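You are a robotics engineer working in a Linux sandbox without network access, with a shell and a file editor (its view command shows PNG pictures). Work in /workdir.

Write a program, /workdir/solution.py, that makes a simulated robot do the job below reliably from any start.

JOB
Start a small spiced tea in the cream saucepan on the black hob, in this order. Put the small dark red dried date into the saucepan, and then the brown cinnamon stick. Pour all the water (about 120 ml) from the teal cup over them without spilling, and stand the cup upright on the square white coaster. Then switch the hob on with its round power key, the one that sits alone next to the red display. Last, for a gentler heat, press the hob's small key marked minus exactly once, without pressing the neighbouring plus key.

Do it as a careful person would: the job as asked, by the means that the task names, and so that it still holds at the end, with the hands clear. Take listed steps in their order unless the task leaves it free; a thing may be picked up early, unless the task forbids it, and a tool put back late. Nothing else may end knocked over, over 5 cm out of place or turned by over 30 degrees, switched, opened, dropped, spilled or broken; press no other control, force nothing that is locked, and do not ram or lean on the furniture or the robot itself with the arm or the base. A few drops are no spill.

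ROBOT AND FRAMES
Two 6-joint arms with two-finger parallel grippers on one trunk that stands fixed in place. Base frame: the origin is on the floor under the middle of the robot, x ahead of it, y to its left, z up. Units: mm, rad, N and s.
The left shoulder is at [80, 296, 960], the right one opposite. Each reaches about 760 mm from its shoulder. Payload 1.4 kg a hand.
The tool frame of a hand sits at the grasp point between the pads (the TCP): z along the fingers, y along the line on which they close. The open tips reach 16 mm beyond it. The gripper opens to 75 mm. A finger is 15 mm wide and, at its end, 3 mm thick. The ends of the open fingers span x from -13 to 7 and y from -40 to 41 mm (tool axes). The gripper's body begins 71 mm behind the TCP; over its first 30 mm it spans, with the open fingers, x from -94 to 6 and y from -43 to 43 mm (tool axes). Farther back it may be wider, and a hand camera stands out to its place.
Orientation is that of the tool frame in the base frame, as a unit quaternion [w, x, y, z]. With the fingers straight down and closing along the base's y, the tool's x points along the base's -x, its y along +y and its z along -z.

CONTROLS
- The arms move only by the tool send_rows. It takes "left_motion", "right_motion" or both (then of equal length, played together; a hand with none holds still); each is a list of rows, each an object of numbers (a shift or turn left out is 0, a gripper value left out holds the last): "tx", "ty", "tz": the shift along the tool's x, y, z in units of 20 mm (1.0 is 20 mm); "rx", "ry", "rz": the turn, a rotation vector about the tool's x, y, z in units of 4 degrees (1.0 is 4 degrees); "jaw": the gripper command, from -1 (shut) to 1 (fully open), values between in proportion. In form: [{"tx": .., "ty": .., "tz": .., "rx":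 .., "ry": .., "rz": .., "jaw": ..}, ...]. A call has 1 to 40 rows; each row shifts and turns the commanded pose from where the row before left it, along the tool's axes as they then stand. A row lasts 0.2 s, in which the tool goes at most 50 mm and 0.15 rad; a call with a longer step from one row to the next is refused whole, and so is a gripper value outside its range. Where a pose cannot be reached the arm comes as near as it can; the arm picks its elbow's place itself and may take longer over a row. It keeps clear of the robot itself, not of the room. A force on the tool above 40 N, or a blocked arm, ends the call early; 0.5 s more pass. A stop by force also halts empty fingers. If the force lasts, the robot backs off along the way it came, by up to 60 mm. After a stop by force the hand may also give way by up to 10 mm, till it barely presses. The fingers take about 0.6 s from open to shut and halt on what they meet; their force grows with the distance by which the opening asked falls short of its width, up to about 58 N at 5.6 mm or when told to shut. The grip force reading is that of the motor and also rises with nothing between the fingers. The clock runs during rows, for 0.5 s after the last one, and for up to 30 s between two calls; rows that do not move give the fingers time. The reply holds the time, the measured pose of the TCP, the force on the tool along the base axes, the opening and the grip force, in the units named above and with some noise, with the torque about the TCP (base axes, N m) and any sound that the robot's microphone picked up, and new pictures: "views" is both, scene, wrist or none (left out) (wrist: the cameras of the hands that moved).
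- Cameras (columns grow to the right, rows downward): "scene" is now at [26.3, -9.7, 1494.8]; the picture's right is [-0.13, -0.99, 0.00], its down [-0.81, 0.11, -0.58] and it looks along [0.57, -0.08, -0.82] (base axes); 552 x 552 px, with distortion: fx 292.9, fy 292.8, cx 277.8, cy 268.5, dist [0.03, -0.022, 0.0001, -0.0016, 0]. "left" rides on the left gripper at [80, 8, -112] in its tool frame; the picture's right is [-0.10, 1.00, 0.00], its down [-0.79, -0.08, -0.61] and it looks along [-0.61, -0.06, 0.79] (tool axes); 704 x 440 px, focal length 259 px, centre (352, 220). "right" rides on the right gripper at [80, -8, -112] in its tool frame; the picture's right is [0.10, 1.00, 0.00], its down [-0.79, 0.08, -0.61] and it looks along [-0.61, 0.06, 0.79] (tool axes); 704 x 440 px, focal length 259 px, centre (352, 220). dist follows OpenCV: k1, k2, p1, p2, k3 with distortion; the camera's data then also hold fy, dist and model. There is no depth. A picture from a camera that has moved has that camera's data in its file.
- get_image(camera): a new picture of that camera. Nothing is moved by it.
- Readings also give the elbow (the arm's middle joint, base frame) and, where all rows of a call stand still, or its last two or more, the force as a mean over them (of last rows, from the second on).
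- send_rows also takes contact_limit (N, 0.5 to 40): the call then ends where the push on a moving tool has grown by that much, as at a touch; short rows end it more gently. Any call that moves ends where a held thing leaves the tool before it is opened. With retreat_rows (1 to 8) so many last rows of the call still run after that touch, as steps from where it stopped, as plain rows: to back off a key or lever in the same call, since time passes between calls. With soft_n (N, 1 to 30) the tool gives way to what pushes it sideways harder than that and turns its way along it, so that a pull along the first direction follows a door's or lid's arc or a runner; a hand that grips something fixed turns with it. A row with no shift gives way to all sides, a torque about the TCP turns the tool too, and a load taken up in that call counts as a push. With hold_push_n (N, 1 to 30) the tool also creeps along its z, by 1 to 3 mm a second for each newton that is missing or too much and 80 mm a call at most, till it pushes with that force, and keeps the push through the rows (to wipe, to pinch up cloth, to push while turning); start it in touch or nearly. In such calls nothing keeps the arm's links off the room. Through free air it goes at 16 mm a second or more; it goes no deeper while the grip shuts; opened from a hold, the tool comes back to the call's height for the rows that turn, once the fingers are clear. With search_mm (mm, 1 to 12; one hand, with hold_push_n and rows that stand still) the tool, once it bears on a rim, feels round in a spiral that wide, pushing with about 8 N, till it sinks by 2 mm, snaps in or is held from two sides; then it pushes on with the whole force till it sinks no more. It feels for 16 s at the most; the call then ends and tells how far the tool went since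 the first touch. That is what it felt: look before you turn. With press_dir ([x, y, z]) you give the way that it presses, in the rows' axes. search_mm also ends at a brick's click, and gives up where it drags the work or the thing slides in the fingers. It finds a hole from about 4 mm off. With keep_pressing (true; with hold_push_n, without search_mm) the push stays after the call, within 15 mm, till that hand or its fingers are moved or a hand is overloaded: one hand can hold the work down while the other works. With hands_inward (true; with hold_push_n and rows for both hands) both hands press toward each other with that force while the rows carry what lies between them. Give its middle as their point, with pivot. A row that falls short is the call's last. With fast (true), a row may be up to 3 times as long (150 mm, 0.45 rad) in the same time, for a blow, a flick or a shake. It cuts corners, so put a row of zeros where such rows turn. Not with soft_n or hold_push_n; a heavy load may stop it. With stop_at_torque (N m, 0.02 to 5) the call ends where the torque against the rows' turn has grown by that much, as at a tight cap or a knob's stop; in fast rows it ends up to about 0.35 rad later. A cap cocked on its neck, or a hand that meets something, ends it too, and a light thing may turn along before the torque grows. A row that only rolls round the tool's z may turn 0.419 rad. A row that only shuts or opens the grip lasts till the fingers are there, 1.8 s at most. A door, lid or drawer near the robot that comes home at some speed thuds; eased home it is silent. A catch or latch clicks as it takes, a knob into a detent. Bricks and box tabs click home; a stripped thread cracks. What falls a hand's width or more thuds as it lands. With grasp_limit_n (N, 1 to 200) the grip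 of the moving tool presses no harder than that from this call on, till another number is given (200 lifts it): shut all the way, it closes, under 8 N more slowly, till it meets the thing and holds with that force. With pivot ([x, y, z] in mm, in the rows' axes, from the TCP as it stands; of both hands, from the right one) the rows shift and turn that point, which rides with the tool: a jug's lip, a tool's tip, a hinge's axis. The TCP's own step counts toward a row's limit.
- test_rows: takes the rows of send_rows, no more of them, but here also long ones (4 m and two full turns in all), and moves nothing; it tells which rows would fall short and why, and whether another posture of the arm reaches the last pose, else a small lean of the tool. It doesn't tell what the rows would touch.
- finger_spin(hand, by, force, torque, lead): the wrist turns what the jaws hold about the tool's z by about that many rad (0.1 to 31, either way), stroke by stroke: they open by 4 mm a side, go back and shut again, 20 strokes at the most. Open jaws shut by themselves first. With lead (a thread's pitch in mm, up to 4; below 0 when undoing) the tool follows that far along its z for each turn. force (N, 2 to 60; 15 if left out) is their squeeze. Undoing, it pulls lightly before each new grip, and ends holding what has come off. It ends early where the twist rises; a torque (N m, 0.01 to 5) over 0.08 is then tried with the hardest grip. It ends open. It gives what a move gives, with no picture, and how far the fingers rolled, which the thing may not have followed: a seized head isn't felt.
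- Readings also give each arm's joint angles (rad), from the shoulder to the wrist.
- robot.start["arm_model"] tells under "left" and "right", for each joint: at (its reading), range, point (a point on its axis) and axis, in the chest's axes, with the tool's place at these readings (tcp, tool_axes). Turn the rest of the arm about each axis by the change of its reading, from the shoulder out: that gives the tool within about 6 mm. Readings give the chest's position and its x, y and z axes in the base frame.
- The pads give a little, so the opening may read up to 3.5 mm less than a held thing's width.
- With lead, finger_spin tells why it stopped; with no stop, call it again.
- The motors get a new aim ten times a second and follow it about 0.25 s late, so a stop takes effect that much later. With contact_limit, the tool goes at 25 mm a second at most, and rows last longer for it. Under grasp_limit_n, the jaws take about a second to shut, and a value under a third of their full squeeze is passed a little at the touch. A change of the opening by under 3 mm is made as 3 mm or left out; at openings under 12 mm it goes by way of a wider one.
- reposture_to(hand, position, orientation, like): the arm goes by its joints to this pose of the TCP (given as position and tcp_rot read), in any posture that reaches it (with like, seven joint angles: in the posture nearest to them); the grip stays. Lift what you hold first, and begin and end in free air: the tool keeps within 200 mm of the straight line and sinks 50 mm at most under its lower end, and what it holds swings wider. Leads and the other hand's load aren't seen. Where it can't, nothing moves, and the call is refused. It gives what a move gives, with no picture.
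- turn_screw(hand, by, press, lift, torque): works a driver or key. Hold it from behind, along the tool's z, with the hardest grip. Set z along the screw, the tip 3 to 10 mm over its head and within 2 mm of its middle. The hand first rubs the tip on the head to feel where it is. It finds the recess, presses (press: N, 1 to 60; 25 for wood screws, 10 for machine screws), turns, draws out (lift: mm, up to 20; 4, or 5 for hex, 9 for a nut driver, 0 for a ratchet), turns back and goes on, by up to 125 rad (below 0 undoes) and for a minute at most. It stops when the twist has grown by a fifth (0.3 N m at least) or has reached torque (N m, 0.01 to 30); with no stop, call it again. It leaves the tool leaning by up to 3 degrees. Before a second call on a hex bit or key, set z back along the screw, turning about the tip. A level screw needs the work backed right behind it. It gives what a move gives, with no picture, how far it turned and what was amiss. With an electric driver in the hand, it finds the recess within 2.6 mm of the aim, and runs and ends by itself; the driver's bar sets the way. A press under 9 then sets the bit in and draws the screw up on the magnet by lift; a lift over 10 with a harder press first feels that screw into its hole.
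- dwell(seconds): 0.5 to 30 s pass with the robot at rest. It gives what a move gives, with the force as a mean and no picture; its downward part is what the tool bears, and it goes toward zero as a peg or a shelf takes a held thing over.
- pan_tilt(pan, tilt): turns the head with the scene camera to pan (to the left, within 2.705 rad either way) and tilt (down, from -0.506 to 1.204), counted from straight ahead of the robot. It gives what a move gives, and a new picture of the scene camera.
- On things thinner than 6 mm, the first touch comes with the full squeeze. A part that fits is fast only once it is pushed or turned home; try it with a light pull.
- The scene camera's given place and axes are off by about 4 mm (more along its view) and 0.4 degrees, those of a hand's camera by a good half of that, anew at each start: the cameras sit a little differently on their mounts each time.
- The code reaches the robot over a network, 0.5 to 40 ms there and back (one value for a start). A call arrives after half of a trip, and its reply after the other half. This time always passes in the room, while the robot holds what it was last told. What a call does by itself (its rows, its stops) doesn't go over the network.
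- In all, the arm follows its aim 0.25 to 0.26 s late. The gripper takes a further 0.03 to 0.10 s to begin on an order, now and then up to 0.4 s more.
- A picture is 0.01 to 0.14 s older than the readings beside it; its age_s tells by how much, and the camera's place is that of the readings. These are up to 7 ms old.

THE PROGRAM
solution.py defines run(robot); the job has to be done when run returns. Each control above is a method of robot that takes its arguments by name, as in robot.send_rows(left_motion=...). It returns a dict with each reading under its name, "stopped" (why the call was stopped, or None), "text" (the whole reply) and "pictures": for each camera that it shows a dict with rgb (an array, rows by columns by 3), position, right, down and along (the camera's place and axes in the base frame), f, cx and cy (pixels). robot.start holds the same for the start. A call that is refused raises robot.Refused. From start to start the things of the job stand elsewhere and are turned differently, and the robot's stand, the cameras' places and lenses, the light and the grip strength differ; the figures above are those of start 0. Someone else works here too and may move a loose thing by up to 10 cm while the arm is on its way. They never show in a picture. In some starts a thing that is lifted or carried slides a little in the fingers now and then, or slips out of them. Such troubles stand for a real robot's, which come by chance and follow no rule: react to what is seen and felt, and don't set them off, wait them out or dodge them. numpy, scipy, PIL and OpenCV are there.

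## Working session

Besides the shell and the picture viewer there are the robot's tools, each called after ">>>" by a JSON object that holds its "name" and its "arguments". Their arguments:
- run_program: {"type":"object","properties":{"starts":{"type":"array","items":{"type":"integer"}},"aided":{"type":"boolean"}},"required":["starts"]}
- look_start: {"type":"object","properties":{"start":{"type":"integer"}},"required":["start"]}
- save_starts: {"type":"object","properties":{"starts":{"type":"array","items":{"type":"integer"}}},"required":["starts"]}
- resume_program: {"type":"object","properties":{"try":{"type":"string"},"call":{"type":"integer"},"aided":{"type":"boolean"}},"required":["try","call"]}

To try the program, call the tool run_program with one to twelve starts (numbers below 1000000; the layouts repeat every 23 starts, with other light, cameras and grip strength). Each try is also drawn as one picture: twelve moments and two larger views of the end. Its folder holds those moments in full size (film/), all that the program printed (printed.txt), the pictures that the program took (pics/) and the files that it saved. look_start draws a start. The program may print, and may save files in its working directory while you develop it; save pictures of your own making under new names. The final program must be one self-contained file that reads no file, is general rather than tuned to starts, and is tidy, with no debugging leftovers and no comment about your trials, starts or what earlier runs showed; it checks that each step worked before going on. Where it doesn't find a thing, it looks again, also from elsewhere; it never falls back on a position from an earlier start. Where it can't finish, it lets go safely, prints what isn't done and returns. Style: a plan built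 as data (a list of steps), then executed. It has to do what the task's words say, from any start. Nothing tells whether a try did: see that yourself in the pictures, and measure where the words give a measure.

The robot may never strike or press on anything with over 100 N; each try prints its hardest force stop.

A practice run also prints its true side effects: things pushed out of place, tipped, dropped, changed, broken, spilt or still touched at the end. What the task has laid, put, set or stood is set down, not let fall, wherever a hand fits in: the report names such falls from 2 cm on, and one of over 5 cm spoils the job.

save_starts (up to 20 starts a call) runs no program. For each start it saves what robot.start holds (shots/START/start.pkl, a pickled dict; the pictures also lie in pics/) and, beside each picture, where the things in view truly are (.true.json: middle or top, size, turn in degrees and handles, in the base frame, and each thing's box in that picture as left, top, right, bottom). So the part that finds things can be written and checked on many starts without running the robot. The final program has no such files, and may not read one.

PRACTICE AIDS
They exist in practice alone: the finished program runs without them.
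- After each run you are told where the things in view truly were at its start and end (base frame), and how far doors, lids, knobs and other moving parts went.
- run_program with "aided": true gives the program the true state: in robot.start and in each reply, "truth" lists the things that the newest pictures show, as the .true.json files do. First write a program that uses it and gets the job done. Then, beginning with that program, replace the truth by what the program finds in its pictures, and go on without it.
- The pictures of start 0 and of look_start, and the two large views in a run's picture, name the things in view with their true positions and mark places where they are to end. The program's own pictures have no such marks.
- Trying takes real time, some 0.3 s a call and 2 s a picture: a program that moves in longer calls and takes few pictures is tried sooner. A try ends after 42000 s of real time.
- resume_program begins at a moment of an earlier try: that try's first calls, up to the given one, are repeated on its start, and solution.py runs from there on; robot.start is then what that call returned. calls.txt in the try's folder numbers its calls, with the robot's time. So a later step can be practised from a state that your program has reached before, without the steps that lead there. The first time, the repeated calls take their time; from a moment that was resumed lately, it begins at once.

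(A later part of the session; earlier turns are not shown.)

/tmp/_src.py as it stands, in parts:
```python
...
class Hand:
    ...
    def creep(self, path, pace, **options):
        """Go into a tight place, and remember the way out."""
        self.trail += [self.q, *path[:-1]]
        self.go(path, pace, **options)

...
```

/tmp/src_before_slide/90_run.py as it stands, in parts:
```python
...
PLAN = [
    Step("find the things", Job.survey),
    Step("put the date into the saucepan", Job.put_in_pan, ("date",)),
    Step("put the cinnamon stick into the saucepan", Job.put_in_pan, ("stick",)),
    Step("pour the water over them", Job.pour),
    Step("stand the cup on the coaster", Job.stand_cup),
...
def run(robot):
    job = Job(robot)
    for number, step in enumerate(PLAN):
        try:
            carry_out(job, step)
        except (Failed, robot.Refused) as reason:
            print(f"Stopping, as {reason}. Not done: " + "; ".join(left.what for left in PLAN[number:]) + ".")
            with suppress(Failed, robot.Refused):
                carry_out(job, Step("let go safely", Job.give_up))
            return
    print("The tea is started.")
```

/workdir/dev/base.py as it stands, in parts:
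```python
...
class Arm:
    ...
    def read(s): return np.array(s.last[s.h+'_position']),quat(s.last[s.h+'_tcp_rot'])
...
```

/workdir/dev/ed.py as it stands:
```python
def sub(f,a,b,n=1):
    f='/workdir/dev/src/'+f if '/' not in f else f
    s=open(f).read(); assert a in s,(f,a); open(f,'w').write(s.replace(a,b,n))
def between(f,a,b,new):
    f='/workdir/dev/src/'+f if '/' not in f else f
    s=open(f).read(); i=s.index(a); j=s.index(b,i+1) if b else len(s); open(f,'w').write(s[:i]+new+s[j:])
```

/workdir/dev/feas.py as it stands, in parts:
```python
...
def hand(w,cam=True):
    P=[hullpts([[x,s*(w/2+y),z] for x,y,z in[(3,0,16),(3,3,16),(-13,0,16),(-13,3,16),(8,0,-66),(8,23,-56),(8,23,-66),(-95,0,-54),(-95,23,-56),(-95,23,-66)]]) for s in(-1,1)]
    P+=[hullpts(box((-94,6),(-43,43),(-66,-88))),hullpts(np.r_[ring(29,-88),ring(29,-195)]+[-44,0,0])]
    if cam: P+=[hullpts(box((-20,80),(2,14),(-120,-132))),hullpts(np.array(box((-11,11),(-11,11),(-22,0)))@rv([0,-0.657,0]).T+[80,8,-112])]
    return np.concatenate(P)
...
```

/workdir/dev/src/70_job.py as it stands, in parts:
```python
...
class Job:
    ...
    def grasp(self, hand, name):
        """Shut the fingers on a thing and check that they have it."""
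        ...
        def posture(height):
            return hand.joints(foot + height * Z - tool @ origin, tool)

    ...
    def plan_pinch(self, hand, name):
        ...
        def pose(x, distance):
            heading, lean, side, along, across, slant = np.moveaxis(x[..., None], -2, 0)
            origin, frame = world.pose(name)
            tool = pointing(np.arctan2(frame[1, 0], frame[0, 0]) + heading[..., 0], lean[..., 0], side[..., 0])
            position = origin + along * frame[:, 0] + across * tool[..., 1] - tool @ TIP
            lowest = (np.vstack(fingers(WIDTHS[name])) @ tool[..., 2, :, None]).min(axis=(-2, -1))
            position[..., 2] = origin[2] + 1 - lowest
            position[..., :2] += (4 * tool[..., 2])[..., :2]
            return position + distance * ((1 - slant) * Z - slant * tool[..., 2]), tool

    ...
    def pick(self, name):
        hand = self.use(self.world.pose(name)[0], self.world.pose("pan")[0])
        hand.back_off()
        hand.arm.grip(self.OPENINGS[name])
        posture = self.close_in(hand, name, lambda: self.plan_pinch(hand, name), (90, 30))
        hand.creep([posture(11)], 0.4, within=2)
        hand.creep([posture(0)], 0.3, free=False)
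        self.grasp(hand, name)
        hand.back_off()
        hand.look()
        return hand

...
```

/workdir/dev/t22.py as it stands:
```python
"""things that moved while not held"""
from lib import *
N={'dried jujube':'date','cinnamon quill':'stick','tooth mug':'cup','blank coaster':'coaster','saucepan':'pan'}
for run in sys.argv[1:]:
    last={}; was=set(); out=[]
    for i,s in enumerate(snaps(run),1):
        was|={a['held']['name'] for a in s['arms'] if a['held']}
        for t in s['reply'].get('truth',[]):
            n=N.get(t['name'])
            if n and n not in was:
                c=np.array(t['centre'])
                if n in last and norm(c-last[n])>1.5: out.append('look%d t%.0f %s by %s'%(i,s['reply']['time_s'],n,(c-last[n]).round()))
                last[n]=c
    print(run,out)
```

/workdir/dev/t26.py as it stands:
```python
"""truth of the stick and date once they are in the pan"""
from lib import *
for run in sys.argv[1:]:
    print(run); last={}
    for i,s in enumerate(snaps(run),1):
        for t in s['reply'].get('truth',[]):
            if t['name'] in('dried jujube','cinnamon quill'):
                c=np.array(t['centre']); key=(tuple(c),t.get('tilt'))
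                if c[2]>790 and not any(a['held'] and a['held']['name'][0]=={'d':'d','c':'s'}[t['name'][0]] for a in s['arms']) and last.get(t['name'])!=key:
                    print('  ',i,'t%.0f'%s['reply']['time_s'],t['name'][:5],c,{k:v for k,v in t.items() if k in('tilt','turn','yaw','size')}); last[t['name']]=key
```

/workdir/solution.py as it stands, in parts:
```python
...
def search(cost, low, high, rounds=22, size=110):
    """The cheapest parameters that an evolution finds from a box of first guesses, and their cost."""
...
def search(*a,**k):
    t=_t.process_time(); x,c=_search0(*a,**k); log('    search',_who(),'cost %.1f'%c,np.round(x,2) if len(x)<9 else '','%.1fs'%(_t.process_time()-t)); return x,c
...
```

```bash
cd /workdir && sed -n 8,62p runs/027_start86/log.txt; echo ======; python3 dev/t22.py 027_start85 2>&1 | tail -3 ; cd dev; python3 t22.py 027_start85 027_start86 027_start72 027_start74 027_start61 027_start83; python3 t26.py 027_start85 027_start86 027_start72 027_start74 027_start61 027_start83
```

```text
      at [ 152 -542 1116] off [-0.4 -1.6  3.7] 1.1deg gap 27/351 q [-1.21 -0.36  1.64  1.19  1.56 -0.01]
LOOK01 s survey<carry_out<run z+2.2 dat 4,-3/-1 sti 4,-4/-0 cup 4,-4 coa 7,-3/-0 pan -2,-1 hob 4,-2/-0  
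LOOK02 s survey<carry_out<run z+1.0 dat 2,-2/1 sti 2,-3/-0 cup 2,-3 coa 5,-2/-0 pan -4,-0 hob 2,-1/-0  
    search look_at<calibrate<use cost 13.3 [-0.84  0.14  1.54  1.37  0.65  0.6 ] 0.5s
   17.2 r go<travel<look_at 13  [ 360 -412 1097] w74.9 g0 F [-2  3 -2] 
      at [ 358 -414 1097] off [ 0.   0.2 -1.3] 0.1deg gap 122/311 q [-0.84  0.14  1.54  1.37  0.65  0.6 ]
LOOK03 r look<look_at<calibrate z+0.7 dat 3,-3/3 sti? 3,-4/-0 cup 4,-4 coa? 6,-2/-0 pan -1,-3 hob 3,-3/-0 shift [ 3.8  1.1 -0. ] 
    search look_at<calibrate<use cost 15.8 [-0.65  0.19  1.33  1.4   1.79 -0.59] 0.5s
   22.5 r go<travel<look_at 16  [ 286 -547 1056] w74.9 g0 F [-3  2 -3] 
      at [ 286 -544 1054] off [-0.8  2.2 -1.4] 0.3deg gap 144/286 q [-0.65  0.18  1.34  1.4   1.78 -0.58]
LOOK04 r look<look_at<calibrate z-2.6 dat 5,-1/4 sti? 4,-2/-0 cup 5,-3 coa? 7,-1/-0 pan 2,-3 hob 4,-2/-0 shift [ 0.7 -1.9 -2. ] 
   24.7 r grip<pick<put_in_pan 2 {'grasp_limit_n': 200} [ 286 -547 1056] w44.1 g0 F [-1  1 -2] 
    search plan_pinch<close_in<pick cost 11.3 [-0.01  0.54  0.12  0.    0.03  0.13] 0.8s
    search route<travel<close_in cost 6.4 [ 0.17 -0.11  2.13  0.43  1.82  0.91] 2.0s
   31.8 r go<travel<close_in 19  [ 349 -255  845] w44.1 g0 F [1 0 1] 
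      at [ 350 -256  842] off [-0.1 -3.1 -1.5] 0.7deg gap 23/86 q [ 0.28 -0.02  2.47  0.22  1.87  0.3 ]
LOOK05 r look<sees<close_in z-2.8 dat 4,0/2 sti? 3,-1/-0 cup 4,-1 coa? 5,1/-0 pan? 0,-1 hob? 3,-1/-0 shift [ 1.7 -2.6 -1.9] 
   34.4 r go<creep<close_in 5  [ 347 -249  788] w44.1 g0 F [ 0 -1  2] 
      at [ 353 -253  785] off [-0.2 -0.3  1.2] 0.3deg gap 14/30 q [ 0.3   0.17  2.56 -0.04  1.88  0.35]
LOOK06 r look<sees<close_in z-3.1 dat 4,0/2 sti? 3,-1/-0 cup 4,-1 coa? 6,0/0 pan? 1,-2 hob? 3,-1/-0 shift [-1.7 -0.7 -1.4] 
   36.4 r go<creep<pick 3  [ 349 -249  768] w44.1 g0 F [0 1 2] 
      at [ 353 -253  764] off [-1.1  0.1 -1.3] 0.3deg gap 9/9 q [ 0.3   0.27  2.58 -0.15  1.88  0.35]
   37.4 r go<creep<pick 2  [ 351 -250  761] w43.8 g0 F [0 1 1] stopped in row 2 (right hand): the force on the tool passed its limit at 40 N (the readings are from after the stop); the commanded pose is now the measured one
LOOK07 s take_stock<carry_out<run z-3.0 dat? 4,0/2 sti 3,-1/0 cup 4,-1 coa 6,1/0 pan? 1,-1 hob 3,-1/-0  
   40.0 r go<back_off<look_at 6  [ 348 -257  845] w44.1 g0 F [-1  0 -2] 
      at [ 349 -260  839] off [-3.  -1.8 -1.6] 0.5deg gap 22/83 q [ 0.28 -0.03  2.48  0.24  1.88  0.3 ]
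    search look_at<calibrate<use cost 10.9 [-1.07  0.13  1.68  1.36  0.54  0.6 ] 0.5s
    search route<travel<look_at cost 8.2 [-0.27 -0.32  1.68  0.93  0.85  0.94] 2.1s
   47.2 r go<travel<look_at 21  [ 325 -464 1082] w44.1 g0 F [0 3 1] 
      at [ 329 -462 1081] off [-1.8 -0.2 -1.7] 0.3deg gap 113/292 q [-1.07  0.14  1.68  1.37  0.54  0.59]
LOOK08 r look<look_at<calibrate z-2.8 dat 4,0/2 sti? 3,-1/0 cup? 4,-1 coa? 6,1/0 pan 1,-1 hob 3,-0/-0 shift [-2.1  1.3  0.2] 
    search look_at<calibrate<use cost 15.8 [ 0.42  0.21  1.57  1.36  2.64 -0.59] 0.5s
   55.0 r go<travel<look_at 29  [ 397 -322 1093] w44.1 g0 F [-3 -4 -1] 
      at [ 395 -326 1090] off [ 0.9  0.  -0.7] 0.7deg gap 134/300 q [ 0.41  0.22  1.57  1.36  2.64 -0.6 ]
LOOK09 r look<look_at<calibrate z-3.5 dat 4,-0/1 sti? 3,-1/0 cup 4,-1 coa? 6,1/0 pan 0,-1 hob 3,-1/-0 shift [ 2.  -1.5  2.3] 
   56.9 r grip<pick<put_in_pan 2 {'grasp_limit_n': 200} [ 397 -322 1093] w44.1 g0 F [-2 -2 -1] 
    search plan_pinch<close_in<pick cost 11.3 [0.   0.62 0.12 0.   0.68 0.  ] 0.8s
    search route<travel<close_in cost 4.5 [ 0.48 -0.    2.16  0.61  2.27  0.03] 2.0s
   63.3 r go<travel<close_in 15  [ 353 -251  848] w44.1 g0 F [ 4  2 -1] 
      at [ 357 -253  844] off [2.5 0.2 0.1] 0.2deg gap 26/90 q [ 0.31 -0.06  2.52  0.16  1.91  0.34]
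LOOK10 r look<sees<close_in z-3.7 dat 4,-0/0 sti? 3,-1/0 cup 4,-1 coa? 6,1/0 pan 1,-1 hob? 3,-1/-0 shift [-1.7 -0.6 -1.1] 
   65.8 r go<creep<close_in 5  [ 351 -251  787] w44.1 g0 F [ 0 -1  3] 
      at [ 354 -253  782] off [-0.3 -0.3 -1.1] 0.1deg gap 13/29 q [ 0.31  0.17  2.63 -0.17  1.92  0.37]
LOOK11 r look<sees<close_in z-3.4 dat 4,-1/1 sti? 4,-1/0 cup 5,-1 coa? 6,0/0 pan? 1,-2 hob? 3,-1/-0 shift [-0.1 -1.5 -0.5] 
   67.8 r go<creep<pick 3  [ 350 -248  769] w44.1 g0 F [-1  1  2] 
      at [ 354 -253  764] off [-0.9  0.9 -0.4] 0.4deg gap 9/11 q [ 0.31  0.25  2.65 -0.28  1.91  0.36]
   68.9 r go<creep<pick 3  [ 350 -250  761] w43.8 g0 F [-3  0  8] 
      at [ 353 -253  756] off [-1.1  0.2  2. ] 0.4deg gap 10/2 q [ 0.31  0.29  2.66 -0.33  1.91  0.35]
   71.5 r grip<grasp<pick 2 {'grasp_limit_n': 14.0} [ 351 -249  760] w19.2 g10 F [-2  1  4] 
   73.2 r go<back_off<pick 6  [ 350 -253  846] w19.2 g10 F [ 1  0 -2] 
      at [ 352 -255  841] off [-2.9 -1.1 -1.2] 0.2deg gap 22/86 q [ 0.3  -0.06  2.53  0.16  1.91  0.35]
LOOK12 r look<pick<put_in_pan z-3.4 sti? 4,-1/0 cup 5,-1 coa? 6,0/0 pan 1,-2 hob? 3,-1/-0 shift [-0.3 -0.2 -0.2]  date slip [ 0 -1 -1  1 -3  0]
    search plan_lowering<close_in<put_in_pan cost 8.1 [-0.05 -0.27 16.23  0.36  0.08  0.02  0.26] 2.7s
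    search route<travel<close_in cost 4.3 [0.03 0.05 2.04 0.34 1.49 0.29] 2.1s
   81.6 r go<travel<close_in 10  [ 458 -400  942] w19.2 g10 F [-2  2 -1] 
======
027_start85 ['look17 t116 pan by [-2.  2.  0.]']
027_start85 ['look17 t116 pan by [-2.  2.  0.]']
027_start86 []
027_start72 []
027_start74 []
027_start61 []
027_start83 []
027_start85
   11 t71 dried [775.  91. 802.] {'size': [21.0, 29.0, 18.0], 'yaw': 42.0, 'tilt': 104}
   17 t116 dried [776.  92. 802.] {'size': [21.0, 29.0, 18.0], 'yaw': 41.0, 'tilt': 104}
   17 t116 cinna [718.  45. 798.] {'size': [12.0, 70.0, 12.0], 'yaw': -100.0, 'tilt': 0}
   23 t166 cinna [718.  32. 798.] {'size': [12.0, 70.0, 12.0], 'yaw': -94.0, 'tilt': 0}
027_start86
   15 t98 dried [ 437. -391.  801.] {'size': [21.0, 29.0, 18.0], 'yaw': -58.0, 'tilt': 0}
   21 t139 cinna [ 452. -341.  798.] {'size': [12.0, 70.0, 12.0], 'yaw': 14.0, 'tilt': 0}
   27 t198 dried [ 438. -390.  801.] {'size': [21.0, 29.0, 18.0], 'yaw': -55.0, 'tilt': 0}
   27 t198 cinna [ 453. -341.  798.] {'size': [12.0, 70.0, 12.0], 'yaw': 15.0, 'tilt': 0}
027_start72
   10 t70 dried [655.  39. 801.] {'size': [21.0, 29.0, 18.0], 'yaw': -66.0, 'tilt': 0}
   16 t112 cinna [675.  74. 798.] {'size': [12.0, 70.0, 12.0], 'yaw': 35.0, 'tilt': 0}
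   22 t173 dried [655.  38. 801.] {'size': [21.0, 29.0, 18.0], 'yaw': -66.0, 'tilt': 0}
   22 t173 cinna [677.  75. 798.] {'size': [12.0, 70.0, 12.0], 'yaw': 34.0, 'tilt': 0}
027_start74
   15 t87 dried [694.  71. 801.] {'size': [21.0, 29.0, 18.0], 'yaw': 74.0, 'tilt': 0}
   21 t130 cinna [718. 111. 798.] {'size': [12.0, 70.0, 12.0], 'yaw': 33.0, 'tilt': 0}
027_start61
   10 t68 dried [691.  71. 801.] {'size': [21.0, 29.0, 18.0], 'yaw': 68.0, 'tilt': 0}
   16 t114 cinna [714. 104. 798.] {'size': [12.0, 70.0, 12.0], 'yaw': -140.0, 'tilt': 0}
   22 t172 cinna [714. 105. 798.] {'size': [12.0, 70.0, 12.0], 'yaw': -141.0, 'tilt': 0}
027_start83
   10 t72 dried [657.  36. 801.] {'size': [21.0, 29.0, 18.0], 'yaw': -121.0, 'tilt': 0}
   16 t114 cinna [643.   0. 798.] {'size': [12.0, 70.0, 12.0], 'yaw': -97.0, 'tilt': 0}
   22 t175 cinna [643.  -1. 798.] {'size': [12.0, 70.0, 12.0], 'yaw': -97.0, 'tilt': 0}
```

```bash
cd /workdir && sed -n 30,135p runs/027_start85/log.txt
```

```text
   38.0 l go<creep<pick 2  [514  59 763] w43.9 g0 F [-5  4  1] 
      at [508  56 769] off [0.9 0.2 1.2] 0.2deg gap 10/13 q [0.48 1.11 0.99 0.75 1.62 0.19]
   39.1 l go<creep<pick 3  [513  58 755] w43.9 g0 F [0 1 4] 
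      at [509  55 761] off [ 1.9 -0.9  4.7] 0.5deg gap 10/6 q [0.49 1.11 1.   0.71 1.62 0.19]
   41.6 l grip<grasp<pick 2 {'grasp_limit_n': 14.0} [513  55 754] w19.3 g10 F [ 4 -2  4] 
   43.5 l go<back_off<pick 7  [515  67 848] w19.3 g8 F [ 0  0 -2] 
      at [506  63 850] off [-1.3  0.8 -2. ] 0.4deg gap 35/91 q [0.48 1.04 0.77 1.05 1.64 0.2 ]
LOOK07 l look<pick<put_in_pan z-0.0 sti 1,1/0 cup -1,1 coa? -6,-2/-1 pan? -3,3 hob -0,2/0 shift [2.1 0.2 1.5]  date slip [1 0 1 0 1 0]
    search plan_lowering<close_in<put_in_pan cost 26.2 [26.17  9.41 47.41 -0.12  1.29 -0.11  0.5 ] 2.4s
    search route<travel<close_in cost 3.3 [0.5  0.95 0.76 0.6  1.79 0.17] 1.9s
   52.3 l go<travel<close_in 14  [766  47 948] w19.3 g10 F [-7  3  1] 
      at [748  48 964] off [-0.3 -0.4 -2.2] 0.4deg gap 26/139 q [ 0.37  1.21  0.71 -0.24  1.55 -0.52]
LOOK08 l look<sees<close_in z-0.0 sti? 1,1/0 cup? -1,1 coa? -6,-2/-1 pan? -3,3 hob? -0,2/0 shift [-0.  0. -0.]  date slip [2 0 1 0 2 0]
LOOK09 s sees<close_in<put_in_pan z-0.3 sti 1,1/0 cup -2,1 coa -5,-2/-0 pan -3,2 hob -0,2/0   date slip [2 0 1 0 2 0]
    search plan_lowering<close_in<put_in_pan cost 26.0 [26.65 10.04 47.46 -0.13  1.3  -0.12  0.5 ] 2.4s
    search route<travel<close_in cost 0.4 [ 0.36  1.24  0.68 -0.24  1.53 -0.64] 2.1s
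   60.0 l go<travel<close_in 4  [764  44 902] w19.3 g9 F [ 6 -2  0] 
      at [747  46 919] off [-0.1 -2.3 -3. ] 0.6deg gap 13/102 q [ 0.37  1.29  0.69 -0.24  1.57 -0.52]
LOOK10 l look<sees<close_in z-0.9 sti? 0,1/0 cup? -2,1 coa? -6,-2/-0 pan -4,2 hob? -0,2/0 shift [-0.3  0.5 -3.8]  date slip [2 0 1 0 2 0]
   62.4 l go<creep<put_in_pan 5  [758  52 849] w19.3 g9 F [-6  2  0] 
      at [742  52 863] off [-0.5  0.1  0.7] 0.4deg gap 12/56 q [ 0.37  1.35  0.72 -0.26  1.56 -0.52]
   63.8 l go<creep<put_in_pan 4  [755  53 826] w19.3 g10 F [-6  2  1] 
      at [739  54 840] off [0.4 0.5 2.4] 0.2deg gap 9/38 q [ 0.37  1.39  0.71 -0.25  1.56 -0.52]
   64.8 l grip<release<put_in_pan 2 {'grasp_limit_n': 200} [756  54 826] w35.3 g0 F [-6  1  3] 
   66.6 l go<back_off<release 6  [763  46 904] w35.3 g0 F [ 2  0 -2] 
      at [746  48 916] off [-0.7  1.4  0.3] 0.4deg gap 15/101 q [ 0.37  1.28  0.7  -0.23  1.57 -0.52]
    search look_at<look_again<put_in_pan cost 5.7 [ 0.46  1.04  0.78  0.3   1.7  -1.86] 0.4s
   70.1 l go<travel<look_at 13  [713  43 977] w35.3 g0 F [ 9 -4  0] 
      at [698  45 988] off [-1.4 -0.7  3.3] 0.4deg gap 92/215 q [ 0.46  1.04  0.77  0.32  1.7  -1.86]
LOOK11 l look<look_at<look_again z-0.8 dat -2,-0/26 sti? 1,1/0 cup? -2,1 coa? -5,-2/-0 pan -3,2 hob 0,2/0 shift [-0.2 -0.2  1.2] 
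   71.9 l grip<pick<put_in_pan 2 {'grasp_limit_n': 200} [713  43 977] w35.3 g0 F [ 6 -2  0] 
    search plan_pinch<close_in<pick cost 0.1 [-0.    0.3  -0.   -0.01  0.    0.01] 0.7s
    search route<travel<close_in cost 3.0 [ 0.56  0.86  0.96  0.71  1.75 -0.57] 1.8s
   78.6 l go<travel<close_in 18  [461  39 846] w35.3 g0 F [ 2 -1 -1] 
      at [456  34 849] off [0.6 0.9 2.3] 0.2deg gap 70/93 q [0.57 0.86 1.13 0.87 1.57 0.03]
LOOK12 l look<sees<close_in z-0.4 dat? -2,-0/26 sti 1,0/1 cup -2,1 coa? -6,-2/-0 pan -3,3 hob? -0,2/0 shift [-0.1  0.8  0.5] 
   81.2 l go<creep<close_in 5  [462  36 782] w35.3 g0 F [1 0 1] 
      at [458  33 787] off [2.6 0.8 0.2] 0.1deg gap 21/31 q [0.57 0.94 1.23 0.68 1.57 0.04]
LOOK13 l look<sees<close_in z-1.0 dat? -2,-0/26 sti 1,-1/1 cup -2,-0 coa -5,-1/-0 pan -3,2 hob? -0,1/0 shift [-0.8 -1.1 -1.6] 
   83.2 l go<creep<pick 3  [462  35 765] w35.3 g0 F [0 0 2] 
   84.1 l go<creep<pick 2  [460  35 764] w35.3 g0 F [ 2 -2  0] 
      at [456  31 767] off [ 0.2 -0.1 -0.2] 0.3deg gap 12/12 q [0.58 0.96 1.26 0.62 1.57 0.05]
   85.2 l go<creep<pick 3  [460  35 755] w35.3 g0 F [0 0 3] 
      at [455  31 758] off [-0.3  0.1  1.7] 0.3deg gap 12/3 q [0.58 0.98 1.28 0.59 1.57 0.05]
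   87.8 l grip<grasp<pick 2 {'grasp_limit_n': 14.0} [459  34 755] w11.2 g19 F [-2  0  3] 
   89.5 l go<back_off<pick 6  [460  38 842] w11.0 g18 F [ 3 -2 -1] 
      at [453  32 844] off [-2.2 -1.6 -2.8] 0.3deg gap 66/86 q [0.57 0.86 1.13 0.86 1.57 0.04]
LOOK14 l look<pick<put_in_pan z-0.9 dat? -2,-0/26 cup -2,-0 coa? -5,-1/-0 pan? -3,2 hob? -0,1/0 shift [ 0.3 -0.1  0.3]  stick slip [ 1  1  1  0 -1  0]
    search plan_lowering<close_in<put_in_pan cost 40.3 [-16.07  14.3   48.     0.5    0.99   0.35   0.09] 2.3s
    search route<travel<close_in cost 2.4 [ 0.47  0.97  0.75  0.3   1.56 -0.01] 2.0s
   97.7 l go<travel<close_in 12  [719  55 949] w11.0 g18 F [-10   4   0] 
      at [704  53 961] off [ 0.5  2.7 -0.5] 0.3deg gap 73/165 q [0.36 1.06 0.76 0.13 1.63 0.18]
LOOK15 l look<sees<close_in z-0.9 dat? -2,-0/26 cup? -2,-0 coa? -5,-1/-0 pan -3,2 hob? -0,1/0 shift [ 0.2  0.4 -0.2]  stick slip [ 1  0  1  0 -1  0]
    search plan_lowering<close_in<put_in_pan cost 40.2 [-1.511e+01  1.494e+01  4.800e+01  2.600e-01  1.020e+00  1.400e-01
 -2.000e-02] 2.4s
  102.2 l go<travel<close_in 3  [715  51 906] w11.0 g18 F [-4  2  1] 
      at [702  52 918] off [-1.2 -0.3 -1.2] 0.5deg gap 42/132 q [0.37 1.13 0.74 0.15 1.65 0.16]
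LOOK16 l look<sees<close_in z-1.3 dat? -2,-0/26 cup? -2,-0 coa? -5,-1/-0 pan -3,2 hob? 0,1/0 shift [-0.  -0.2  0.1]  stick slip [ 1  0  1  0 -1  0]
  104.7 l go<creep<put_in_pan 5  [710  53 850] w11.0 g18 F [-9  3  2] 
      at [699  54 862] off [-0.6 -0.5 -1.3] 0.5deg gap 10/88 q [0.37 1.22 0.73 0.15 1.65 0.16]
  106.0 l go<creep<put_in_pan 4  [706  54 833] w11.0 g18 F [-3  1  2] 
      at [696  55 844] off [-0.1 -1.5  4.8] 0.4deg gap 1/73 q [0.37 1.24 0.73 0.15 1.64 0.16]
  107.1 l grip<release<put_in_pan 2 {'grasp_limit_n': 200} [708  54 834] w25.9 g0 F [-1  0  2] 
  108.8 l go<back_off<release 6  [714  50 902] w25.9 g0 F [ 1  0 -2] 
      at [702  51 915] off [-0.2 -1.2 -3.2] 0.7deg gap 41/131 q [0.37 1.15 0.71 0.17 1.65 0.16]
    search look_at<look_again<put_in_pan cost 6.8 [ 0.45  0.99  0.78  0.47  1.71 -1.86] 0.3s
    search route<travel<look_at cost 2.7 [ 0.38  1.1   0.68  0.17  1.61 -0.13] 1.6s
  115.1 l go<travel<look_at 19  [693  55 974] w25.9 g0 F [11 -5  1] 
      at [679  56 986] off [-1.3 -2.1  0. ] 0.6deg gap 99/222 q [ 0.46  1.    0.75  0.5   1.72 -1.86]
LOOK17 l look<look_at<look_again z-1.2 dat -1,-2/27 sti 1,-4/-0 cup -1,-1 coa? -5,-1/-0 pan -1,-2 hob? 0,1/0 shift [-0.5 -1.5  1.4] 
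  117.2 l grip<take_cup<pour 2 {'grasp_limit_n': 200} [692  56 975] w74.9 g0 F [ 6 -4  1] 
    search plan<close_in<take_cup cost 0.0 [ 0.85  0.73  0.84 55.  ] 0.9s
    search route<travel<close_in cost 2.7 [ 0.66  0.84  1.02  0.88  2.17 -1.36] 1.8s
  123.0 l go<travel<close_in 13  [490 102 869] w74.9 g0 F [ 2 -3  2] 
      at [479  96 874] off [1.1 1.3 5.5] 0.1deg gap 38/111 q [ 0.73  0.9   1.24  1.02  2.29 -1.55]
LOOK18 l look<sees<close_in z-1.0 dat? -2,-1/27 sti 0,-2/0 cup -2,-1 coa -5,-1/-0 pan -2,-1 hob -0,2/0 shift [-0.1  0.6 -0.7] 
  125.5 l go<creep<close_in 4  [505 122 833] w74.9 g0 F [-4  3  2] 
      at [495 117 839] off [0.2 1.8 0.4] 0.2deg gap 10/76 q [ 0.68  0.94  1.32  0.85  2.29 -1.63]
LOOK19 l look<sees<close_in z-1.2 dat? -2,-1/27 sti? 0,-1/0 cup -1,-0 coa? -5,-1/-0 pan -2,-1 hob -0,2/0 shift [ 0.4  0.5 -0.3] 
  127.6 l go<creep<close_in 3  [516 133 813] w74.9 g0 F [ 1 -1  1] 
      at [506 129 819] off [ 0.3  0.7 -0.7] 0.3deg gap 6/56 q [ 0.64  0.98  1.33  0.77  2.29 -1.67]
LOOK20 l look<sees<close_in z-1.2 dat? -2,-0/27 sti? 0,-1/0 cup -1,-0 coa? -5,-1/-0 pan? -2,-1 hob -0,2/0 shift [0.1 0.  0.1] 
  130.1 l go<creep<take_cup 5  [531 150 786] w74.9 g0 F [-1  0  1] 
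      at [522 146 793] off [ 0.4  0.3 -0.6] 0.3deg gap 5/31 q [ 0.6   1.03  1.34  0.67  2.28 -1.73]
  131.2 l grip<grasp<take_cup 2 {'grasp_limit_n': 200.0} [531 150 785] w61.7 g54 F [ 0 -1  2] 
  132.7 l go<withdraw<take_cup 5  [531 151 834] w61.7 g54 F [-1  0 -4] 
      at [522 146 842] off [ 0.   0.1 -0.6] 0.4deg gap 75/49 q [ 0.59  0.94  1.31  0.8   2.28 -1.74]
      cup true [524.0, 146.0, 838.0] tilt 1 est [522. 145. 837.] tilt 1
LOOK21 l look<take_cup<pour z-0.7 dat -1,1/27 sti 0,-1/0 coa? -5,-0/-0 pan -2,-1 hob -1,2/0 shift [-0.2 -0.4 -0.9]  cup slip [0 1 0 0 0 0]
    chain plan_pour<close_in<pour cost 41.4 [[-124.2, 75.1, 103.4, 2.0, -1.4], [-25.5, 20.5, 52.6, 1.7, -1.4], [0.4, -17.4, 41.4, 1.8, -1.1]] 1.7s
    search route<travel<close_in cost 2.3 [ 0.55  0.83  0.98  1.04  2.19 -1.84] 2.1s
  141.2 l go<travel<close_in 15  [638  68 935] w61.7 g54 F [-6  3 -2] 
      at [624  65 946] off [-1.2 -2.4  3.4] 0.3deg gap 24/147 q [ 0.55  0.97  0.87  0.68  2.01 -1.86]
      cup true [629.0, 63.0, 943.0] tilt 29 est [626.  62. 943.] tilt 28
LOOK22 l look<sees<close_in z-1.2 dat 0,0/29 sti? 1,-1/0 coa -4,-1/-0 pan -1,-1 hob? -0,2/0 shift [ 0.2 -1.1  0.6]  cup slip [0 1 1 0 0 0]
  150.7 l go<creep<pour 40  [745  18 903] w61.4 g52 F [-4  2  1] 
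  154.0 l go<creep<pour 14  [750 -17 954] w61.4 g52 F [ 2 -1  0] 
      at [734 -14 967] off [ 0.4 -2.  15.4] 2.3deg gap 34/159 q [ 0.4   1.26  0.76 -0.44  1.23 -1.04]
  165.6 l go<back_off<pour 33  [636  65 938] w61.4 g52 F [-3  4 -2] 
      at [624  63 948] off [-0.7 -0.5  2.2] 0.4deg gap 27/150 q [ 0.56  0.97  0.86  0.7   2.01 -1.86]
      cup true [628.0, 62.0, 946.0] tilt 28 est [625.  60. 946.] tilt 27
LOOK23 l look<sees<pour z-1.4 dat 1,-0/31 sti? 1,12/-6 coa -3,-1/-0 pan -0,-1 hob? 0,2/0 shift [ 0.3 -0.7 -0.2]  cup slip [0 1 0 1 0 0]
    search look_at<look_again<stand_cup cost 7.6 [ 0.85  0.93  0.96  1.    2.18 -1.15] 0.4s
    search route<travel<look_at cost 2.3 [ 0.69  0.84  0.87  0.89  2.37 -1.77] 1.9s
  172.9 l go<travel<look_at 17  [484   5 907] w61.4 g52 F [ 4 -5  0] 
      at [474  -1 911] off [-2.2  0.2 -1.9] 0.5deg gap 81/114 q [ 0.85  0.93  0.96  1.01  2.18 -1.15]
```

```bash
cd /workdir/dev && python3 - <<'E'
from ed import *
sub('70_job.py','position[..., 2] = origin[2] + 1 - lowest','position[..., 2] = origin[2] + (1 if long else 3) - lowest')
sub('70_job.py','''        hand.creep([posture(0)], 0.3, free=False)
        self.grasp(hand, name)''','''        hand.creep([posture(0)], 0.12, free=False)
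        self.grasp(hand, name)''')
E
grep -h -B3 "grip<grasp<pick" ../runs/02[4-7]*/log.txt | grep -A1 "go<creep<pick" | grep -v "^--" | cut -c1-100 | awk '{printf "%s%s", $0, (NR%2? " | ":"\n")}' | sed 's/  */ /g' | awk '{print $8,$9,$10,$11,$12,$13,$14,$15,$16,$17,$18,$19,$20,$21,$22,$23,$24,$25,$26,$27,$28,$29}' | head -60
```

```text
w44.0 g0 F [-1 0 3] | at [513 119 762] off [ 2.1 -1.1 2.1] 0.1deg gap 9/3 q [0.39 0.91
w35.1 g0 F [-1 -1 5] | at [446 27 757] off [-0. -0.9 3. ] 0.3deg gap 11/4 q [ 0.78
w43.9 g0 F [-3 0 6] | at [469 197 755] off [-1.8 0.5 1.4] 0.4deg gap 10/2 q [ 0.31 0.58
w35.2 g0 F [-3 2 4] | at [385 138 754] off [-1.5 0.2 1.8] 0.4deg gap 10/3 q [ 0.47 0.6
w43.8 g0 F [-3 1 6] | at [452 233 755] off [0.5 0.3 4.4] 0.2deg gap 10/5 q [ 0.22 0.56
w35.1 g0 F [-2 0 6] | at [455 94 758] off [-0.3 0.4 5.4] 0.3deg gap 11/5 q [0.48 0.77 1.67
w43.9 g0 F [1 1 2] | at [509 92 756] off [ 1.8 -1.1 1.7] 0.2deg gap 9/3 q [ 0.49
w34.9 g0 F [ 0 -1 2] | at [452 123 754] off [-0.1 -0.1 -0.1] 0.2deg gap 11/1 q [0.48 0.7
w43.9 g0 F [-3 2 9] | at [433 198 757] off [-1.6 0.9 2.4] 0.5deg gap 10/3 q [ 0.28 0.48
w34.8 g0 F [ 1 -1 4] | at [424 46 758] off [ 0.4 -0.5 2.2] 0.3deg gap 11/3 q [0.63
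w43.9 g0 F [-1 0 2] | at [456 79 757] off [ 1.4 -1. -0.1] 0.1deg gap 9/1 q [0.54 0.78
w35.3 g0 F [-4 3 4] | at [464 16 759] off [-0.8 0.7 3.3] 0.2deg gap 4/1 q [0.63 0.76 1.7
w44.1 g0 F [-3 -1 4] | at [516 87 757] off [-0.4 -0.5 3.6] 0.1deg gap 4/4 q [0.62 0.88 1.64
w34.3 g0 F [-1 2 2] | at [365 52 758] off [ 0.1 -0. 2.7] 0.2deg gap 11/4 q [0.71 0.69
w44.0 g0 F [-3 2 2] | at [530 105 755] off [-0. 0.3 1.6] 0.5deg gap 10/3 q [ 0.38 0.77
w34.7 g0 F [-5 4 3] | at [416 13 753] off [-1.2 0.7 -0.3] 0.5deg gap 11/1 q [0.68 0.8 1.63
w44.2 g0 F [0 1 4] | at [382 25 754] off [0.4 0.3 2.6] 0.1deg gap 8/4 q [ 0.73 0.72
w34.9 g0 F [ 3 -2 4] | at [449 51 753] off [ 1.5 -0.5 2.3] 0.2deg gap 10/3 q [0.6
w44.0 g0 F [0 1 3] | at [432 114 758] off [-0.1 0.2 0.7] 0.1deg gap 11/2 q [0.5 0.67 1.82
w35.2 g0 F [-1 2 3] | at [380 75 756] off [-1.2 0.2 0.6] 0.3deg gap 11/2 q [ 0.63 0.59
w44.1 g0 F [0 1 4] | at [345 161 755] off [-0.8 -0.6 1.1] 0.2deg gap 10/2 q [ 0.46 0.44
w43.8 g0 F [-1 1 4] | at [458 131 756] off [-0.7 0.3 1.3] 0.3deg gap 10/2 q [ 0.38 0.64
w35.3 g0 F [0 0 2] | at [304 89 755] off [0.3 0.2 0.8] 0.3deg gap 12/2 q [0.66 0.54 2.07
w44.1 g0 F [6 0 4] | at [508 95 762] off [ 0.7 -0.7 4.7] 0.1deg gap 7/3 q [ 0.35
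w44.0 g0 F [-3 2 5] | at [455 120 752] off [ 0.3 -0.2 3.1] 0.2deg gap 11/4 q [ 0.42
w43.7 g0 F [-4 2 4] | at [506 116 752] off [-1.1 0.1 3.2] 0.1deg gap 10/4 q [ 0.38 0.8
w35.1 g0 F [-1 1 4] | at [463 30 756] off [-0.3 0.4 4.9] 0.3deg gap 11/3 q [0.6 0.81 1.59
w34.0 g0 F [-2 2 3] heard: click | at [483 -29 801] off [-0.5 -0.5 3.1] 0.1deg gap 2/52 q [0.73
w43.9 g0 F [-2 1 3] | at [405 71 759] off [-1. -1. 1.4] 0.3deg gap 10/2 q [0.59 0.68 1.82
w44.2 g0 F [-3 2 3] | at [538 -60 810] off [ 1.5 -1.3 5.7] 0.3deg gap 5/55 q [0.77 1.04
w35.1 g0 F [-2 1 3] | at [474 45 758] off [ 1.7 -1.9 2.7] 0.2deg gap 9/4 q [ 0.75
w34.1 g0 F [ 1 -1 2] heard: click | at [506 -28 808] off [0.4 0.4 1.6] 0.5deg gap 1/51 q
w44.0 g0 F [0 0 3] | at [404 42 756] off [ 1.3 -1.4 1.9] 0.2deg gap 9/3 q [0.65 0.86
w35.1 g0 F [0 1 4] | at [486 126 756] off [0.1 0.7 0.9] 0.4deg gap 11/2 q [ 0.38 0.89
w44.0 g0 F [0 0 2] | at [461 59 760] off [-0.2 -0.5 1.5] 0.2deg gap 11/2 q [0.55 0.98 1.23
w35.2 g0 F [-1 1 4] | at [367 27 759] off [-1. -0.2 1.9] 0.1deg gap 11/3 q [ 0.72 0.68
760] w44.0 g0 F [0 0 4] | at [ 350 -250 757] off [-0.1 -0.2 0.2] 0.1deg gap 8/0 q [
759] w34.7 g0 F [-2 -1 1] | at [ 235 -116 756] off [-0.9 -0.7 -2.2] 0.3deg gap 11/-1 q [0.75
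w44.0 g0 F [-4 2 4] | at [454 28 752] off [-1.9 0.6 0.4] 0.7deg gap 10/1 q [ 0.57 0.72
w35.0 g0 F [0 0 3] | at [463 102 756] off [ 1. -0.7 1.6] 0.4deg gap 10/3 q [0.54 0.89
w44.2 g1 F [-6 4 4] | at [519 88 757] off [ 0.2 -0.5 4.5] 0.2deg gap 4/5 q [0.62 0.91
w35.3 g0 F [0 0 4] | at [367 53 756] off [-0.1 0.3 2. ] 0.2deg gap 11/3 q [0.72 0.7
w44.0 g0 F [-6 2 5] | at [534 108 754] off [ 1.3 -0.8 1.9] 0.5deg gap 5/1 q [ 0.46
w35.0 g0 F [-1 -1 4] | at [421 13 755] off [ 0.7 -1.4 2.2] 0.3deg gap 11/3 q [0.69 0.85
w44.0 g0 F [0 1 3] | at [462 62 761] off [-0.2 -0. 1.1] 0.4deg gap 11/2 q [0.55 0.96 1.26
w35.0 g0 F [0 1 4] | at [370 31 760] off [-0.7 1.3 1.4] 0.2deg gap 11/2 q [ 0.72 0.68
w43.9 g0 F [0 1 4] | at [509 55 761] off [ 1.9 -0.9 4.7] 0.5deg gap 10/6 q [0.49 1.11
w35.3 g0 F [0 0 3] | at [455 31 758] off [-0.3 0.1 1.7] 0.3deg gap 12/3 q [0.58 0.98 1.28
761] w43.8 g0 F [-3 0 8] | at [ 353 -253 756] off [-1.1 0.2 2. ] 0.4deg gap 10/2 q
760] w35.0 g0 F [2 0 3] | at [ 239 -118 759] off [ 0.1 -0.6 0.9] 0.3deg gap 9/-0 q
```

```bash
cd /workdir/dev && python3 - <<'E'
from ed import *
sub('70_job.py','(1 if long else 3) - lowest','(1 if long else 2) - lowest')
sub('90_run.py','''        except (Failed, robot.Refused) as reason:
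            print(f"Stopping, as {reason}. Not done: " + "; ".join(left.what for left in PLAN[number:]) + ".")
''','''        except Exception as reason:     # whatever it is, nothing may be left in the hands
            print(f"Stopping: {reason}. Not done: " + "; ".join(left.what for left in PLAN[number:]) + ".")
''')
E
cd .. && dev/build.sh && awk 'length>120' solution.py | wc -l && python3 -m pyflakes solution.py 2>&1 | head; python3 - <<'E'
import ast,re
s=open('/workdir/solution.py').read(); t=ast.parse(s)
names=[n.name for n in ast.walk(t) if isinstance(n,(ast.FunctionDef,ast.ClassDef))]+[x.id for n in ast.walk(t) if isinstance(n,ast.Assign) for tt in n.targets for x in ast.walk(tt) if isinstance(x,ast.Name)]
print('used once:',[n for n in set(names) if len(re.findall(r'\b'+n+r'\b',s))<2])
print([l for l in s.split('\n') if re.search(r'truth|open\(|pickle|imwrite|start \d|trial',l)])
E
cd dev; OMP_NUM_THREADS=1 python3 t20.py - 3 17; md5sum ../solution.py; cat last.py
```

```text
1840 solution.py
0
python3.13: No module named pyflakes
used once: ['__contains__', '__getitem__', 'run']
[]
3  30s pinch 31, route 10, route 10, lowering 11 z21 r0, route 6, lowering 11 z21 r0, look_at 5, pinch 0, lowering 13 z24 r34, route 4, lowering 13 z24 r34, look_at 8, plan 2, route 5, pour 18, route 3, look_at 8, route 5, standing 5, route 11, press 4, press 0
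17  37s pinch 12, route 7, lowering 8 z16 r0, route 4, lowering 8 z16 r0, look_at 3, pinch 8, route 4, lowering 11 z19 r52, route 5, lowering 11 z19 r54, look_at 4, plan 0, route 7, pour 17, route 3, look_at 23, route 5, standing 44, route 10, route 9, press 1, route 6, press 3, route 5
b74f4b3d5c651b77b9e54b40c8e562c0  ../solution.py
"""last.py RUNS: montage of the last wrist picture (display) and the empty cup and the pan, from the program's pictures"""
import sys,glob,cv2,numpy as np,os
rows=[]
for r in sys.argv[1:]:
    fs=sorted(f for f in glob.glob(r+'/pics/*.png') if 'scene' not in f)
    ims=[cv2.imread(f)[0:300,150:550] for f in (fs[-5],fs[-1])]
    im=cv2.resize(np.hstack(ims),None,fx=0.6,fy=0.6,interpolation=cv2.INTER_AREA)
    cv2.putText(im,os.path.basename(r),(2,14),0,0.5,(0,255,255),1); rows.append(im)
while len(rows)%3: rows.append(rows[0]*0)
cv2.imwrite('/workdir/view/m.jpg',np.vstack([np.hstack(rows[i:i+3]) for i in range(0,len(rows),3)]))
```

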